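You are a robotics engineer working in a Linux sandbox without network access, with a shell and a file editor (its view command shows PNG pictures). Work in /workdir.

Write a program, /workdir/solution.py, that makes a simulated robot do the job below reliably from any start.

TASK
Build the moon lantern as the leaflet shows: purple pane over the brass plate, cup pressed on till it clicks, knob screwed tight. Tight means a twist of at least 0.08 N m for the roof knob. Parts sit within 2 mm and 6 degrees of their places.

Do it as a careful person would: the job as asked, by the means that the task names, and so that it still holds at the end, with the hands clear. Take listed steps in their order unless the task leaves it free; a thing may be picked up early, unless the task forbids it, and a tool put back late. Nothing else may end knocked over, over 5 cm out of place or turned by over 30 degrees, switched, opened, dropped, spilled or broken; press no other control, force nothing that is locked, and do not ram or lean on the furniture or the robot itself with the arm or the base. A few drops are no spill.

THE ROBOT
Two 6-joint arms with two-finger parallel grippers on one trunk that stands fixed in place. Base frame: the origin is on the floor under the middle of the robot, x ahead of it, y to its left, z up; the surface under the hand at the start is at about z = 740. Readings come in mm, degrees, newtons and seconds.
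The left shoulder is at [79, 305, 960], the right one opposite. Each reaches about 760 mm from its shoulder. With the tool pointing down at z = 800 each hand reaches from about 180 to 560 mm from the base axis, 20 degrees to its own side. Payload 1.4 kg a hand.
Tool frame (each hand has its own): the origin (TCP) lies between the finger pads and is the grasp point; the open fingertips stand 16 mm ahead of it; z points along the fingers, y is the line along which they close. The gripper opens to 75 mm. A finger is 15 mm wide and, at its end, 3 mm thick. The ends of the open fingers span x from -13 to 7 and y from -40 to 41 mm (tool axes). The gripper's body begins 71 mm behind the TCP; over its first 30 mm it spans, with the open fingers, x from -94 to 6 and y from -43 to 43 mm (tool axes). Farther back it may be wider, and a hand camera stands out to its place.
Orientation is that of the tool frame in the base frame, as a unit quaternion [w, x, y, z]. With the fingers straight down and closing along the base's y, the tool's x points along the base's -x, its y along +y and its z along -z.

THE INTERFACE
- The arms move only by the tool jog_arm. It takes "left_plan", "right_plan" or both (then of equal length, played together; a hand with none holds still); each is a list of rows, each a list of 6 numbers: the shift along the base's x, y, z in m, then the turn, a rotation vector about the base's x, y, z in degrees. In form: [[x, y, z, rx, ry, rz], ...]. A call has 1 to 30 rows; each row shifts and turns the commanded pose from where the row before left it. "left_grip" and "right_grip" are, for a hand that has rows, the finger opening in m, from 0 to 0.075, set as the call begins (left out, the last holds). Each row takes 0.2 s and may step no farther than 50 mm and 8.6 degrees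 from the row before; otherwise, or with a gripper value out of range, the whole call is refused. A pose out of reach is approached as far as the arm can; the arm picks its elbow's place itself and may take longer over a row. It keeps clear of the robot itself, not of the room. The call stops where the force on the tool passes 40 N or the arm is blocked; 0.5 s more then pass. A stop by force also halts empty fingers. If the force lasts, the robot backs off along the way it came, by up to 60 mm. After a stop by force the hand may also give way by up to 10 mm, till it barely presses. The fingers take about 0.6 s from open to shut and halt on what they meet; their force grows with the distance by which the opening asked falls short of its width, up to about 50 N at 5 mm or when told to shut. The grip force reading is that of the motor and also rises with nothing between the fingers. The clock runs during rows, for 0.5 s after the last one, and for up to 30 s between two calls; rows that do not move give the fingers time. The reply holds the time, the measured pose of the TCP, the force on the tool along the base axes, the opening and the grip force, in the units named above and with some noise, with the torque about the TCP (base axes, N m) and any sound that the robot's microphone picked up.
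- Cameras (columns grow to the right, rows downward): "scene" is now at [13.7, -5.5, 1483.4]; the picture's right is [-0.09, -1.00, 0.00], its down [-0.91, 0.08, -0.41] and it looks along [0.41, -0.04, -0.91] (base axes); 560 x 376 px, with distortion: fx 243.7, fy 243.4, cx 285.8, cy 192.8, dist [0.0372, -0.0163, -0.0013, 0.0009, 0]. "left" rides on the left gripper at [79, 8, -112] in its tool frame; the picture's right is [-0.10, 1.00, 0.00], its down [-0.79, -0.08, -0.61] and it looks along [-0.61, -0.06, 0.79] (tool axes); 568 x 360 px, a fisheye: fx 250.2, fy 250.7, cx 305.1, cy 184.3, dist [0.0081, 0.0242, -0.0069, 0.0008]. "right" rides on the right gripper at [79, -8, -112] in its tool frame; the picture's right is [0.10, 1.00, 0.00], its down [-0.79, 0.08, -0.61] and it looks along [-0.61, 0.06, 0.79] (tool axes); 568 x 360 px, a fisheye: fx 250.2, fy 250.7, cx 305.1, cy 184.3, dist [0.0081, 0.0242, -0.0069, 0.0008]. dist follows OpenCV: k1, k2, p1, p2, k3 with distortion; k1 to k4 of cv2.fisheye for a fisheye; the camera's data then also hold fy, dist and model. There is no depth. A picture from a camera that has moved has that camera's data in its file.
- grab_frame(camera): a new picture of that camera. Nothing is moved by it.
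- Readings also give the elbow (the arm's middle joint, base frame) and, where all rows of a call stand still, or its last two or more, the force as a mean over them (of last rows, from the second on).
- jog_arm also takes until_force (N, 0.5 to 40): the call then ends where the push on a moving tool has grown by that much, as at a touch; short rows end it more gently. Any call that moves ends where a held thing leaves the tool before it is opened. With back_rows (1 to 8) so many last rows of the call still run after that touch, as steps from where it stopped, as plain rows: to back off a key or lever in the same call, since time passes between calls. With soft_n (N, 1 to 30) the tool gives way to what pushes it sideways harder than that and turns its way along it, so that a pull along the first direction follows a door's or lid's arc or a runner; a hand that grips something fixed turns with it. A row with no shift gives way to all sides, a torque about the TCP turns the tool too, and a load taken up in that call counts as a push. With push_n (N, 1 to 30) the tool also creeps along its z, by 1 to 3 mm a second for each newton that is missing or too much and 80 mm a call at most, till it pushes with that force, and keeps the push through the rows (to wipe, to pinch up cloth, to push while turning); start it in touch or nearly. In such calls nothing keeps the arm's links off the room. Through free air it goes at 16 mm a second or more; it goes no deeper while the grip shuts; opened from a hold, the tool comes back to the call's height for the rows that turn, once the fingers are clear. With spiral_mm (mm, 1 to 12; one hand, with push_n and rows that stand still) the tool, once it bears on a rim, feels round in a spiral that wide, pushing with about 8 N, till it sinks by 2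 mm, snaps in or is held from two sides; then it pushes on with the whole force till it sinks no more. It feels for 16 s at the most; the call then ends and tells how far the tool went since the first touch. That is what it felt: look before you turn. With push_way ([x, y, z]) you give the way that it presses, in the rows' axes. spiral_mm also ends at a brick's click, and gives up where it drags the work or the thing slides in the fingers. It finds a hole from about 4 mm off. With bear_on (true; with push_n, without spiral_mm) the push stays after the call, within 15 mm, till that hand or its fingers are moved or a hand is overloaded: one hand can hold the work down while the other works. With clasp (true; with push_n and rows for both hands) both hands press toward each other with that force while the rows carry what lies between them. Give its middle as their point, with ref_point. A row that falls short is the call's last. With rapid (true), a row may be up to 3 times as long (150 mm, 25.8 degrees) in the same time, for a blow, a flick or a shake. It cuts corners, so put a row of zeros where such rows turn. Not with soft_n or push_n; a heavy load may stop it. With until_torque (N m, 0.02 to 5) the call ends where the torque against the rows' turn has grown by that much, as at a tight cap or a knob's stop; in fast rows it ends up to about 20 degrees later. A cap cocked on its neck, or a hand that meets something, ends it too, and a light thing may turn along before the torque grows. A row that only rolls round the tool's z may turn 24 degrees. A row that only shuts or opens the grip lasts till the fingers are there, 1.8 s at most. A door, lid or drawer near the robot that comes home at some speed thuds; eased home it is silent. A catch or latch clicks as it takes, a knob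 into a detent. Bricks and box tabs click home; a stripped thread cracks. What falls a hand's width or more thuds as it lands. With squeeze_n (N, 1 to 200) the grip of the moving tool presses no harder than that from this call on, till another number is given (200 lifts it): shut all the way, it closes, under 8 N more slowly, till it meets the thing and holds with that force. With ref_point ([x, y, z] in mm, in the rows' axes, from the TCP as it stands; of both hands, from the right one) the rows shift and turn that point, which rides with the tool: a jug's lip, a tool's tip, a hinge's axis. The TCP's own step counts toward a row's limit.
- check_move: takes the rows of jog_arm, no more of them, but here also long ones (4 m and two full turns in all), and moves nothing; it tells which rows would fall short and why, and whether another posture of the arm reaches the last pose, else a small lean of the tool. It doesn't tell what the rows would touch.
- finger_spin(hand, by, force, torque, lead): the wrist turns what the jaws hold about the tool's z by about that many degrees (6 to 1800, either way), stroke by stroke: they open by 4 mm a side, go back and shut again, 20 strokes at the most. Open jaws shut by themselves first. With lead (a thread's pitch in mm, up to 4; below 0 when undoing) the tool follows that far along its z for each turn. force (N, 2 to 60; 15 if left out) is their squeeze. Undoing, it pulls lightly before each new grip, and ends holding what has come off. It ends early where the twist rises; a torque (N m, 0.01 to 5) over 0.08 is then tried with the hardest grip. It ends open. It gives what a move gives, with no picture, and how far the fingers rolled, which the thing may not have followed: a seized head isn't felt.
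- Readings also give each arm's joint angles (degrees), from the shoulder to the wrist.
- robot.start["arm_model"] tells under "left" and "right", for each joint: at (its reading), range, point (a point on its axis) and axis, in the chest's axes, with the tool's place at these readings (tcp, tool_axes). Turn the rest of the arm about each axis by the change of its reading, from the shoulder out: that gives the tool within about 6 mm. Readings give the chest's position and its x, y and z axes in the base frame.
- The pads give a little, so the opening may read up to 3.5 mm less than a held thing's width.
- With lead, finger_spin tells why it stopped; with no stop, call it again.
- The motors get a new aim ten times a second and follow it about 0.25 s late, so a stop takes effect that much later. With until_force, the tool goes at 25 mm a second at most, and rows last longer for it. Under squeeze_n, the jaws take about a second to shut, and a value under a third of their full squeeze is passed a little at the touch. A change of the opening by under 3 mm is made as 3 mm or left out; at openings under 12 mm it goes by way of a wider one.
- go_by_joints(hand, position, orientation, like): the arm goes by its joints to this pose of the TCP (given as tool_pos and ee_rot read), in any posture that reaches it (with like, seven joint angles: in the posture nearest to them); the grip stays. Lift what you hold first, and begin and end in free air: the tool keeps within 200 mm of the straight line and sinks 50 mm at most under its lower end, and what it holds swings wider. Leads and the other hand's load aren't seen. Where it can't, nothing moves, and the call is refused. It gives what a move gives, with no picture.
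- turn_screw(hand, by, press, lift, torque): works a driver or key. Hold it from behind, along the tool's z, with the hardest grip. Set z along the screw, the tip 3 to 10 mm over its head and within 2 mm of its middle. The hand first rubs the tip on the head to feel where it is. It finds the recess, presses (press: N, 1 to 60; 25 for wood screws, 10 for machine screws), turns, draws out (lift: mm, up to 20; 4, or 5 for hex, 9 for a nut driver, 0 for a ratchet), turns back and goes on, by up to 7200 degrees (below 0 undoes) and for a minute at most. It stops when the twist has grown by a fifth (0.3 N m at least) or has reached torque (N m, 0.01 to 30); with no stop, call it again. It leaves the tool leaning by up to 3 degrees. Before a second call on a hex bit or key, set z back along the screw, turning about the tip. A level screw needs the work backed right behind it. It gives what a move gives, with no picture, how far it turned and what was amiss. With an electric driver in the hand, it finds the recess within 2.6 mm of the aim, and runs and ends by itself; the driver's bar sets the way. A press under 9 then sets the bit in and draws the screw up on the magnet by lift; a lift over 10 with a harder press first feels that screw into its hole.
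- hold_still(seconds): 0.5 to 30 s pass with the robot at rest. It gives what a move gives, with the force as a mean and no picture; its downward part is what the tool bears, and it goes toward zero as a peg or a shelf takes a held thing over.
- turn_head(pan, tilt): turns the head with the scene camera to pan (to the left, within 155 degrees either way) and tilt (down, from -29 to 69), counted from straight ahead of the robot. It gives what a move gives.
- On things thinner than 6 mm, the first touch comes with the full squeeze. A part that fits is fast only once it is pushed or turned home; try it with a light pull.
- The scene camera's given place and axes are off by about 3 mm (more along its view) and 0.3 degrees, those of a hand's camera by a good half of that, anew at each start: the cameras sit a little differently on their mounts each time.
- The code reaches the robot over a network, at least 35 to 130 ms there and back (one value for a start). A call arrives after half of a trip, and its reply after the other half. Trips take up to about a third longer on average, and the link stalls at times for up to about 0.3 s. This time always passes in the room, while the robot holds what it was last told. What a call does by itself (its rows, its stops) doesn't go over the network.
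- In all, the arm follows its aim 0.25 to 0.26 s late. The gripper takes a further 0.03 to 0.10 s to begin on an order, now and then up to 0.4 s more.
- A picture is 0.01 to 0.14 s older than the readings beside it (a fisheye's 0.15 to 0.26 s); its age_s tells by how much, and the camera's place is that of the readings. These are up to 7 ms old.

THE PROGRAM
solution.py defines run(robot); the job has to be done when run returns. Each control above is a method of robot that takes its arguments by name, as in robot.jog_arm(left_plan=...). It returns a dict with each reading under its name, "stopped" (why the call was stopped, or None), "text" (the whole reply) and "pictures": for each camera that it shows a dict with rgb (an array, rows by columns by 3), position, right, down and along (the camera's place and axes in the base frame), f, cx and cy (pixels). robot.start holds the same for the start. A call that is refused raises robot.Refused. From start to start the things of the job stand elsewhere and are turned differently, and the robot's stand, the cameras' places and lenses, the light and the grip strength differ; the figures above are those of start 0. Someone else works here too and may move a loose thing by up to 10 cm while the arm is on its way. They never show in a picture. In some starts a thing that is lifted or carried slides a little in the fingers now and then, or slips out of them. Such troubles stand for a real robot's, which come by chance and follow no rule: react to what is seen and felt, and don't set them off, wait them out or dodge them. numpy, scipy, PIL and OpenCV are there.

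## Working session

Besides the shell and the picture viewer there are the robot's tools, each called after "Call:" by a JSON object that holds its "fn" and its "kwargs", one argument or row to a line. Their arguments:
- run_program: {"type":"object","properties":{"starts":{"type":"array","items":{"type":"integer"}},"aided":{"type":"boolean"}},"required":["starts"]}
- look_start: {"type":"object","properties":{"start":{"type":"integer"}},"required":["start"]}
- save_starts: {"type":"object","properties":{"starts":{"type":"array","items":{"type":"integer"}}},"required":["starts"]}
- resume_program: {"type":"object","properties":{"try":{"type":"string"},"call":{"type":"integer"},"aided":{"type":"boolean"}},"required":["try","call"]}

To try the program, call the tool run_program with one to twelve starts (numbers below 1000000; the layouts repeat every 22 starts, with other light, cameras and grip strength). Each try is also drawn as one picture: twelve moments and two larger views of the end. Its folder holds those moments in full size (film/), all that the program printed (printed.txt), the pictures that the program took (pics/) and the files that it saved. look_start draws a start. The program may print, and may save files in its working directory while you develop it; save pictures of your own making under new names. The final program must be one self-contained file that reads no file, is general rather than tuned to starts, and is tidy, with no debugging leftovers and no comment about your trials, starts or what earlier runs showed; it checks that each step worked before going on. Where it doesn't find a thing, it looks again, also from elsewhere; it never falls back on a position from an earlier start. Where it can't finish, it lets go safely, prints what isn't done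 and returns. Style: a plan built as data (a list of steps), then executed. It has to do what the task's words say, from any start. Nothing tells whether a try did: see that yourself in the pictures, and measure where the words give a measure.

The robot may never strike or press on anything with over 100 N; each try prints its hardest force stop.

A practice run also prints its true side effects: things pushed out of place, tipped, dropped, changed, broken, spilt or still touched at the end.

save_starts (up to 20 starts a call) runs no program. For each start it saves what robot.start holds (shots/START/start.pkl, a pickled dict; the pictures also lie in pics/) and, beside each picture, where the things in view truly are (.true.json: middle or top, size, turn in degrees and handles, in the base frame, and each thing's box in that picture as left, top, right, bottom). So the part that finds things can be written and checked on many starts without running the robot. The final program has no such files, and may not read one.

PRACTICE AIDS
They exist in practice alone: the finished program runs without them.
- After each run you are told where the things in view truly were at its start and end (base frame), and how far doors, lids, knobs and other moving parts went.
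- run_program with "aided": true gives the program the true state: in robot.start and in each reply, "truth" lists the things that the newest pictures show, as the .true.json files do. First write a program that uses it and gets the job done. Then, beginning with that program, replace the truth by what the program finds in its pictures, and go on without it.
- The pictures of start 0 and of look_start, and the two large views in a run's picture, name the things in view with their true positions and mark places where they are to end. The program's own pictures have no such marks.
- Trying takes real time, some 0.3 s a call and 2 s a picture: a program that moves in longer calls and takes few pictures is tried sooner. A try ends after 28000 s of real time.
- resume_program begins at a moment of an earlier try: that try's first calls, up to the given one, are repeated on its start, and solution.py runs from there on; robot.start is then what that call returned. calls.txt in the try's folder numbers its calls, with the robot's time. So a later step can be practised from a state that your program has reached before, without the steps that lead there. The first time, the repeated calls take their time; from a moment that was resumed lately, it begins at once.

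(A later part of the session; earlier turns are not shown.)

```bash
cd /workdir && ls && wc -l src/*.py
```

```text
a1.pkl
a1.py
a2.pkl
a2.py
a3.py
a4.py
a5.py
a6.py
a7.py
a8.py
crop.py
dev.py
devhead.py
e6.py
e7.py
explib.py
jl.py
kin.py
mk.py
mont.py
pics
runs
shots
show.py
solution.py
src
start0
t1.py
t10.py
t11.py
t12.py
t2.pkl
t2.py
t3.py
t4.py
t5.py
t6.pkl
t6.py
t7.pkl
t7.py
t8.py
t9.py
v
vis0.py
vis1.py
x1.py
x2.py
x3.py
x4.py
xlib.py
  204 src/a_geom.py
   77 src/b_kin.py
  122 src/c_parts.py
  155 src/d_picture.py
  399 src/e_belief.py
   88 src/f_arm.py
  157 src/g_plan.py
   66 src/h_eyes.py
  168 src/i_skills.py
 1436 total
```

```bash
cd /workdir && cat src/a_geom.py src/b_kin.py src/c_parts.py
```

```text
import os

os.environ.setdefault("OPENBLAS_NUM_THREADS", "1")

import cv2
import numpy as np
from scipy.optimize import linear_sum_assignment
from scipy.spatial import ConvexHull
from scipy.spatial.transform import Rotation

inv = np.linalg.inv
norm = np.linalg.norm
UP = np.array([0.0, 0.0, 1.0])
TABLE = 740.0
HANDS = ("left", "right")

# Ranges of hue, saturation and brightness, once the picture is balanced so that the table has TABLE_COLOUR.
TABLE_COLOUR = np.float32([0.55, 0.69, 0.56])
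COLOURS = {
    "table": ((106, 150), (0.11, 0.40), (0.20, 9)),
    "walnut": ((-15, 42), (0.08, 0.56), (0.10, 0.56)),
    "beech": ((32, 66), (0.16, 0.48), (0.32, 9)),
    "copper": ((8, 33), (0.46, 9), (0.15, 9)),
    "brass": ((32, 68), (0.44, 9), (0.12, 9)),
    "white": ((-999, 106), (-1, 0.23), (0.45, 9)),
    "paper": ((-999, 999), (-1, 0.13), (0.50, 9)),
    "black": ((-999, 999), (-1, 0.34), (-1, 0.31)),
    "purple": ((-115, -55), (0.22, 9), (0.12, 9)),
    "orange": ((14, 38), (0.45, 9), (0.25, 9)),
    "teal": ((158, 195), (0.38, 9), (0.15, 9)),
    "yellow": ((40, 66), (0.44, 9), (0.20, 9)),
}


# ---------------------------------------------------------------- poses (4 x 4, mm)

def unit(v):
    return v / (norm(v, axis=-1, keepdims=True) + 1e-12)


def rot(w):
    angle = float(np.sqrt(w[0] * w[0] + w[1] * w[1] + w[2] * w[2]))
    if angle < 1e-12:
        return np.eye(3)
    k = cross_matrix(w) / angle
    return np.eye(3) + np.sin(angle) * k + (1 - np.cos(angle)) * k @ k


def rotvec(r):
    return Rotation.from_matrix(r).as_rotvec()


def pose(r=None, p=None):
    m = np.eye(4)
    if r is not None:
        m[:3, :3] = r
    if p is not None:
        m[:3, 3] = p
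    return m


def shift(x=0.0, y=0.0, z=0.0):
    return pose(p=(x, y, z))


def turn(x=0.0, y=0.0, z=0.0):
    return pose(rot(np.radians([x, y, z])))


def twist(v):
    return pose(rot(v[3:]), v[:3])


def untwist(m):
    return np.r_[m[:3, 3], rotvec(m[:3, :3])]


def cross_matrix(v):
    return np.array([[0, -v[2], v[1]], [v[2], 0, -v[0]], [-v[1], v[0], 0]])


def adjoint(m):
    """Carries a twist from the frame m into the frame that m is given in."""
    a = np.zeros((6, 6))
    a[:3, :3] = a[3:, 3:] = m[:3, :3]
    a[:3, 3:] = cross_matrix(m[:3, 3]) @ m[:3, :3]
    return a


def apply(m, points):
    return np.asarray(points, float) @ m[:3, :3].T + m[:3, 3]


def yaw_of(m):
    return np.degrees(np.arctan2(m[1, 0], m[0, 0]))


def tilt_of(m):
    return np.degrees(np.arccos(np.clip(m[2, 2], -1, 1)))


def wrap(angle, period=360.0):
    return (angle + period / 2) % period - period / 2


def spread(x, y, z, rx, ry, rz):
    """Standard deviations of a pose, given in mm and degrees."""
    return np.r_[x, y, z, np.radians([rx, ry, rz])]


# ---------------------------------------------------------------- shapes

def rect(a, b, z, x=0.0, y=0.0):
    return np.array([[x + i * a / 2, y + j * b / 2, z] for i, j in ((1, 1), (-1, 1), (-1, -1), (1, -1))])


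def circle(diameter, z, x=0.0, y=0.0, count=16):
    t = np.arange(count) * 2 * np.pi / count
    return np.c_[x + diameter / 2 * np.cos(t), y + diameter / 2 * np.sin(t), np.full(count, float(z))]


class Shape:
    """A rigid thing as convex solids, which hide what is behind them, and edges, which are looked for."""

    def __init__(self):
        self.solids, self.edges, self.corners = [], [], []

    def solid(self, *rings, colour=None):
        points = np.vstack(rings)
        planes = np.unique(ConvexHull(points).equations.round(5), axis=0)
        middle = (points.min(0) + points.max(0)) / 2
        self.solids.append((planes, middle, norm(points - middle, axis=1).max(), colour))
        self.corners.append(points)
        return self

    def outline(self, *rings, hole=False):
        """Edges of the surface through a rising stack of rings; a single ring is a mark on a top face."""
        count = len(rings[0])
        nxt = np.roll(np.arange(count), -1)
        sides = [unit(np.cross(b[nxt] - a, b - a[nxt])) * (-1 if hole else 1) for a, b in zip(rings, rings[1:])]
        top = np.tile(UP, (count, 1))
        faces = [-top] + sides + [top] if sides else [top, top]
        for k, ring in enumerate(rings):
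            for i in range(count):
                n1, n2 = faces[k][i], faces[k + 1][i]
                self.edges.append((ring[i], ring[nxt[i]], n1, n2, not sides or n1 @ n2 < 0.85))
        for k, side in enumerate(sides):
            for i in range(count):
                self.edges.append((rings[k][i], rings[k + 1][i], side[i - 1], side[i], side[i - 1] @ side[i] < 0.85))
        return self

    def body(self, *rings, colour=None):
        return self.solid(*rings, colour=colour).outline(*rings)

    def done(self, step=2.5):
        rows = []
        for k, (a, b, _, _, _) in enumerate(self.edges):
            count = max(1, int(round(norm(b - a) / step)))
            keep = range(1, count - 1) if count > 6 else range(count)
            rows += [(k, (i + 0.5) / count) for i in keep]
        self.edge = np.array([r[0] for r in rows], int)
        self.part = np.array([r[1] for r in rows])
        a, b, self.n1, self.n2, self.sharp = (np.array([e[i] for e in self.edges])[self.edge] for i in range(5))
        self.points, self.along = a + self.part[:, None] * (b - a), unit(b - a)
        self.box = np.array([np.vstack(self.corners).min(0), np.vstack(self.corners).max(0)])
        self.middle, self.radius = self.box.mean(0), norm(self.box[1] - self.box[0]) / 2
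        self.colours = np.array([list(COLOURS).index(s[3]) if s[3] else -1 for s in self.solids] + [-1])
        return self

    def hit(self, eye, ends, grow=0.0):
        """For lines from eye to ends: the share of the way at which each first meets the shape, and the solid met."""
        way = ends - eye
        length = norm(way, axis=1)
        first, which = np.full(len(ends), np.inf), np.full(len(ends), -1)
        for k, (planes, middle, radius, _) in enumerate(self.solids):
            to = middle - eye
            near = np.flatnonzero(to @ to - (way @ to / length) ** 2 < (radius + 2 * abs(grow)) ** 2)
            if not len(near):
                continue
            rate = way[near] @ planes[:, :3].T
            rate[np.abs(rate) < 1e-9] = 1e-9
            t = (grow - planes[:, :3] @ eye - planes[:, 3]) / rate
            enter, leave = np.where(rate < 0, t, 0).max(1), np.where(rate > 0, t, np.inf).min(1)
            met = (enter < leave) & (enter < first[near])
            first[near[met]], which[near[met]] = enter[met], k
        return first, which

    def distance(self, points):
        """A lower bound of each point's distance from the shape; below zero inside."""
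        return np.min([(points @ s[0][:, :3].T + s[0][:, 3]).max(1) for s in self.solids], axis=0)

    def skin(self, step):
        """Points about a step apart all over the surface."""
        grid = np.stack(np.meshgrid(*[np.linspace(a, b, int((b - a) / step) + 2) for a, b in self.box.T]), -1)
        points = [self.points[::max(1, int(step / 4))]]
        for planes, *_ in self.solids:
            near = grid.reshape(-1, 3)
            near = near[np.abs((near @ planes[:, :3].T + planes[:, 3]).max(1)) < step / 2]
            for _ in range(3):
                depth = near @ planes[:, :3].T + planes[:, 3]
                near = near - planes[depth.argmax(1), :3] * depth.max(1)[:, None]
            points.append(near)
        points = np.vstack(self.corners + points)
        return points[np.unique(np.floor(points / (0.8 * step)), axis=0, return_index=True)[1]]


# ---------------------------------------------------------------- arm kinematics

SHOULDER_OFFSET, UPPER_ARM, FOREARM, WRIST = 20.0, 264.0, np.array([-60.0, 0.0, 245.0]), 74.0
TCP_FROM_WRIST = np.array([44.0, 0.0, 166.3])


def about(axis, angle):
    """Rotations about one base axis, for an array of angles."""
    i, j = (axis + 1) % 3, (axis + 2) % 3
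    r = np.zeros(np.shape(angle) + (3, 3))
    r[..., axis, axis] = 1
    r[..., i, i] = r[..., j, j] = np.cos(angle)
    r[..., j, i] = np.sin(angle)
    r[..., i, j] = -r[..., j, i]
    return r


class Chain:
    """One arm. Joints, in radians: azimuth, three pitches, side tilt and roll. Works on arrays of postures."""

    def __init__(self, start, hand):
        model, used = start["arm_model"][hand], [0, 1, 3, 4, 5, 6]
        self.used, self.side = used, 1 if hand == "left" else -1
        self.sign = np.array([-self.side, 1, 1, 1, -self.side, -self.side])
        self.zero = np.radians([0, 0, 0, 0, 90, 0])
        self.low, self.high = np.sort([self.joints(column) for column in np.array(model["range"]).T], axis=0)
        self.origin = np.array(start["chest position"]) + [*model["point"][0][:2], model["point"][1][2]]

    def joints(self, angles):
        return self.sign * (np.radians(np.asarray(angles, float)[self.used]) - self.zero)

    def links(self, q):
        """The joints' points (6), their axes (6) and the tool's pose."""
        q = np.asarray(q)
        swing = about(2, q[..., 0])
        upper, fore, wrist = (swing @ about(1, q[..., 1:k].sum(-1)) for k in (2, 3, 4))
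        tilted = wrist @ about(0, q[..., 4])
        points = [self.origin + 0 * swing[..., 0]]
        for step in (SHOULDER_OFFSET * swing[..., 0], UPPER_ARM * upper[..., 2], fore @ FOREARM, WRIST * wrist[..., 2]):
            points.append(points[-1] + step)
        tool = np.zeros(q.shape[:-1] + (4, 4))
        tool[..., :3, :3] = tilted @ about(2, q[..., 5])
        tool[..., :3, 3] = points[-1] + tool[..., :3, :3] @ TCP_FROM_WRIST
        tool[..., 3, 3] = 1
        axes = [swing[..., 2]] + [swing[..., 1]] * 3 + [wrist[..., 0], tilted[..., 2]]
        return np.stack(points + points[-1:], -2), np.stack(axes, -2), tool

    def tool(self, q):
        return self.links(q)[2]

    def jacobian(self, q):
        points, axes, tool = self.links(q)
        return np.vstack([np.cross(axes, tool[:3, 3] - points).T, axes.T])

    def solve(self, tool):
        """Postures for tool poses, and how many degrees each keeps from the limits (below zero: out of reach)."""
        r = tool[..., :3, :3]
        wrist = tool[..., :3, 3] - r @ TCP_FROM_WRIST - self.origin
        azimuth = np.arctan2(wrist[..., 1], wrist[..., 0])
        r = about(2, -azimuth) @ r
        pitch = np.arctan2(r[..., 0, 2], r[..., 2, 2]) % (2 * np.pi)
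        out = np.hypot(wrist[..., 0], wrist[..., 1]) - SHOULDER_OFFSET - WRIST * np.sin(pitch)
        up = wrist[..., 2] - WRIST * np.cos(pitch)
        fore, span = norm(FOREARM), np.hypot(out, up)
        cos = (span ** 2 - UPPER_ARM ** 2 - fore ** 2) / (2 * UPPER_ARM * fore)
        bend = np.arccos(np.clip(cos, -1, 1))
        shoulder = np.arctan2(out, up) - np.arctan2(fore * np.sin(bend), UPPER_ARM + fore * np.cos(bend))
        elbow = bend - np.arctan2(FOREARM[0], FOREARM[2])
        q = np.stack([azimuth, shoulder, elbow, pitch - shoulder - elbow,
                      -np.arcsin(np.clip(r[..., 1, 2], -1, 1)), np.arctan2(r[..., 1, 0], r[..., 1, 1])], -1)
        return q, np.where(cos > 1, -10 - 100 * (cos - 1), self.room(q))

    def room(self, q):
        straight = np.degrees(q[..., 2] + np.arctan2(FOREARM[0], FOREARM[2]))
        return np.minimum(np.degrees(np.minimum(q - self.low, self.high - q).min(-1)), (straight - 15) / 2)


# ---------------------------------------------------------------- the kit

QUARTERS = [turn(z=90 * k) for k in range(4)]
PANES = ("purple", "orange", "teal", "yellow")
DECK = 22.0


def block(a, b, low, high, x=0.0, y=0.0):
    return rect(a, b, low, x, y), rect(a, b, high, x, y)


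def turned(*profile):
    return [circle(diameter, z, count=32 if profile[0][0] > 15 else 12) for diameter, z in profile]


def base_shape():
    shape = Shape().body(*block(132, 132, 0, DECK), colour="walnut")
    for quarter in QUARTERS:
        shape.outline(apply(quarter, rect(14.4, 14.4, DECK, 45, 45)))
    return shape.body(*turned((6, DECK), (6, 28)), colour="brass")


def post_shape():
    corner = [(10, 10), (2.5, 10), (2.5, 5), (-2.5, 5), (-2.5, 10), (-10, 10)]
    ring = np.array(corner + [(-10, -10)] + [(y, x) for x, y in corner[:0:-1]], float)
    shape = Shape().solid(*block(20, 20, 0, 100), colour="black")
    shape.outline(*[np.c_[ring, np.full(len(ring), z)] for z in (0, 100)])
    shape.body(*block(13, 13, -12, 0), colour="black")
    return shape.body(*turned((7, 100), (7, 108), (4, 110)), colour="brass")


def crown_shape():
    shape = Shape().outline(*block(120, 120, 0, 12)).outline(*block(60, 60, 0, 12), hole=True)
    for quarter in QUARTERS:
        shape.solid(*[apply(quarter, ring) for ring in block(120, 30, 0, 12, 0, 45)], colour="walnut")
        shape.outline(apply(quarter, circle(7.8, 12, 45, 45)))
    return shape


def roof_shape():
    shape = Shape().body(*block(112, 112, 10, 12.6), rect(32, 32, 35.6), colour="copper")
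    shape.body(*block(27.7, 27.7, 35.6, 56), colour="copper").body(*block(59, 59, 0, 10), colour="copper")
    return shape.body(*turned((6, 56), (6, 66.6)), colour="brass")


def knob_shape():
    shape = Shape().body(*turned((22.3, 0), (22.3, 3), (28, 6.3), (28, 20), (20, 25), (4, 30.4)), colour="brass")
    return shape.solid(*turned((4, 30), (1, 35)), colour="brass")


SHAPES = {
    "base": base_shape().done(4),
    "post": post_shape().done(),
    "crown": crown_shape().done(4),
    "roof": roof_shape().done(3),
    "knob": knob_shape().done(),
    "cup": Shape().body(*turned((44, 0), (44, 20)), colour="brass").done(),
    "candle": Shape().body(*turned((36.5, 0), (36.5, 41)), colour="white")
                     .solid(*turned((4, 41), (9, 51), (1, 62))).done(),
    "post rack": Shape().body(*block(250, 56, 0, 20), colour="beech").done(5),
    "pane rack": Shape().body(*block(104, 216, 0, 23.5), colour="beech").done(5),
    "leaflet": Shape().body(rect(2, 420, 0, -67), rect(2, 420, 272, 67), colour="paper").done(12),
    **{pane: Shape().body(*block(79, 4, 0, 98), colour=pane).done() for pane in PANES},
}

RACK_OF_POSTS = [shift(60 * i - 90, 0, 20) @ QUARTERS[i % 2] for i in range(4)]
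RACK_OF_PANES = [shift(0, 56 * i - 84, 8) for i in range(4)]
POSTS = ("post 1", "post 2", "post 3", "post 4")
PLATE = np.array([[x, -62.5, DECK] for x in range(-24, 25, 4)])

# How a thing may rest on the table: its pose there, the turns to try, and the height at which to lay out a picture.
RESTS = {
    "leaflet": [(np.eye(4), range(-40, 41, 10), 0)],
    "pane rack": [(np.eye(4), range(0, 180, 10), 23)],
    "post rack": [(np.eye(4), range(0, 180, 10), 20)],
    "roof": [(np.eye(4), range(0, 90, 10), 12)],
    "base": [(np.eye(4), range(0, 90, 10), DECK)],
    "crown": [(np.eye(4), range(0, 90, 10), 12)],
    "cup": [(np.eye(4), [0], 12)],
    "candle": [(np.eye(4), [0], 22)],
    "knob": [(shift(z=14) @ turn(y=90), range(0, 360, 30), 14), (np.eye(4), [0], 14)],
}
SYMMETRY = {"pane rack": 180, "post rack": 180, "roof": 90, "base": 90, "crown": 90}
PLAY = {  # how far a thing may be from its place in another one
    "post": spread(0.4, 0.4, 0.1, 0.2, 0.2, 1.5), "pane": spread(0.4, 0.3, 0.3, 0.3, 0.2, 0.4),
    "racked pane": spread(1.5, 1, 0.1, 2.5, 0.1, 0.7), "cup": spread(0.3, 0.3, 0.3, 0.3, 0.3, 0),
    "candle": spread(0.6, 0.6, 0.5, 0.3, 0.3, 0), "crown": spread(0.7, 0.7, 0.3, 0.2, 0.2, 0.7),
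    "roof": spread(0.5, 0.5, 0.5, 0.2, 0.2, 0.7), "knob": spread(0.3, 0.3, 1, 0.5, 0.5, 0),
}


def kind(name):
    return "post" if name in POSTS else "pane" if name in PANES else name


def shape_of(name):
    return SHAPES["post" if name in POSTS else name]


# ---------------------------------------------------------------- the robot's own shapes

def finger_shape(side):
    sections = ((-63, -58, 25), (-50, -50, 25.5), (-7, -21, 8.5), (16, -4, 3))
    rings = [rect(6 - back, thick, z, (6 + back) / 2, side * thick / 2) for z, back, thick in sections]
    return Shape().body(*rings[:2]).body(*rings[1:3]).body(*rings[2:]).done(6)


def palm_shape():
    shape = Shape()
    for x in (-69, -19):
        shape.body(*block(50, 86, -101, -64, x), rect(50, 86, -63, x))
    shape.body(*[circle(76, z, -44, 0, 8) for z in (-200, -150, -101)])
    return shape.body(*block(76, 16, -128, -108, 28)).done(12)


FINGERS = [(side, finger_shape(side)) for side in (1, -1)]
PALM = palm_shape()
CAMERA = Shape().body(*block(32, 32, -28, 4)).done(10)
LINK = Shape().body(*block(90, 90, -45, 300)).done(60)
STAND = Shape().body(*block(400, 820, 860, 922, -34)).done(200)
```

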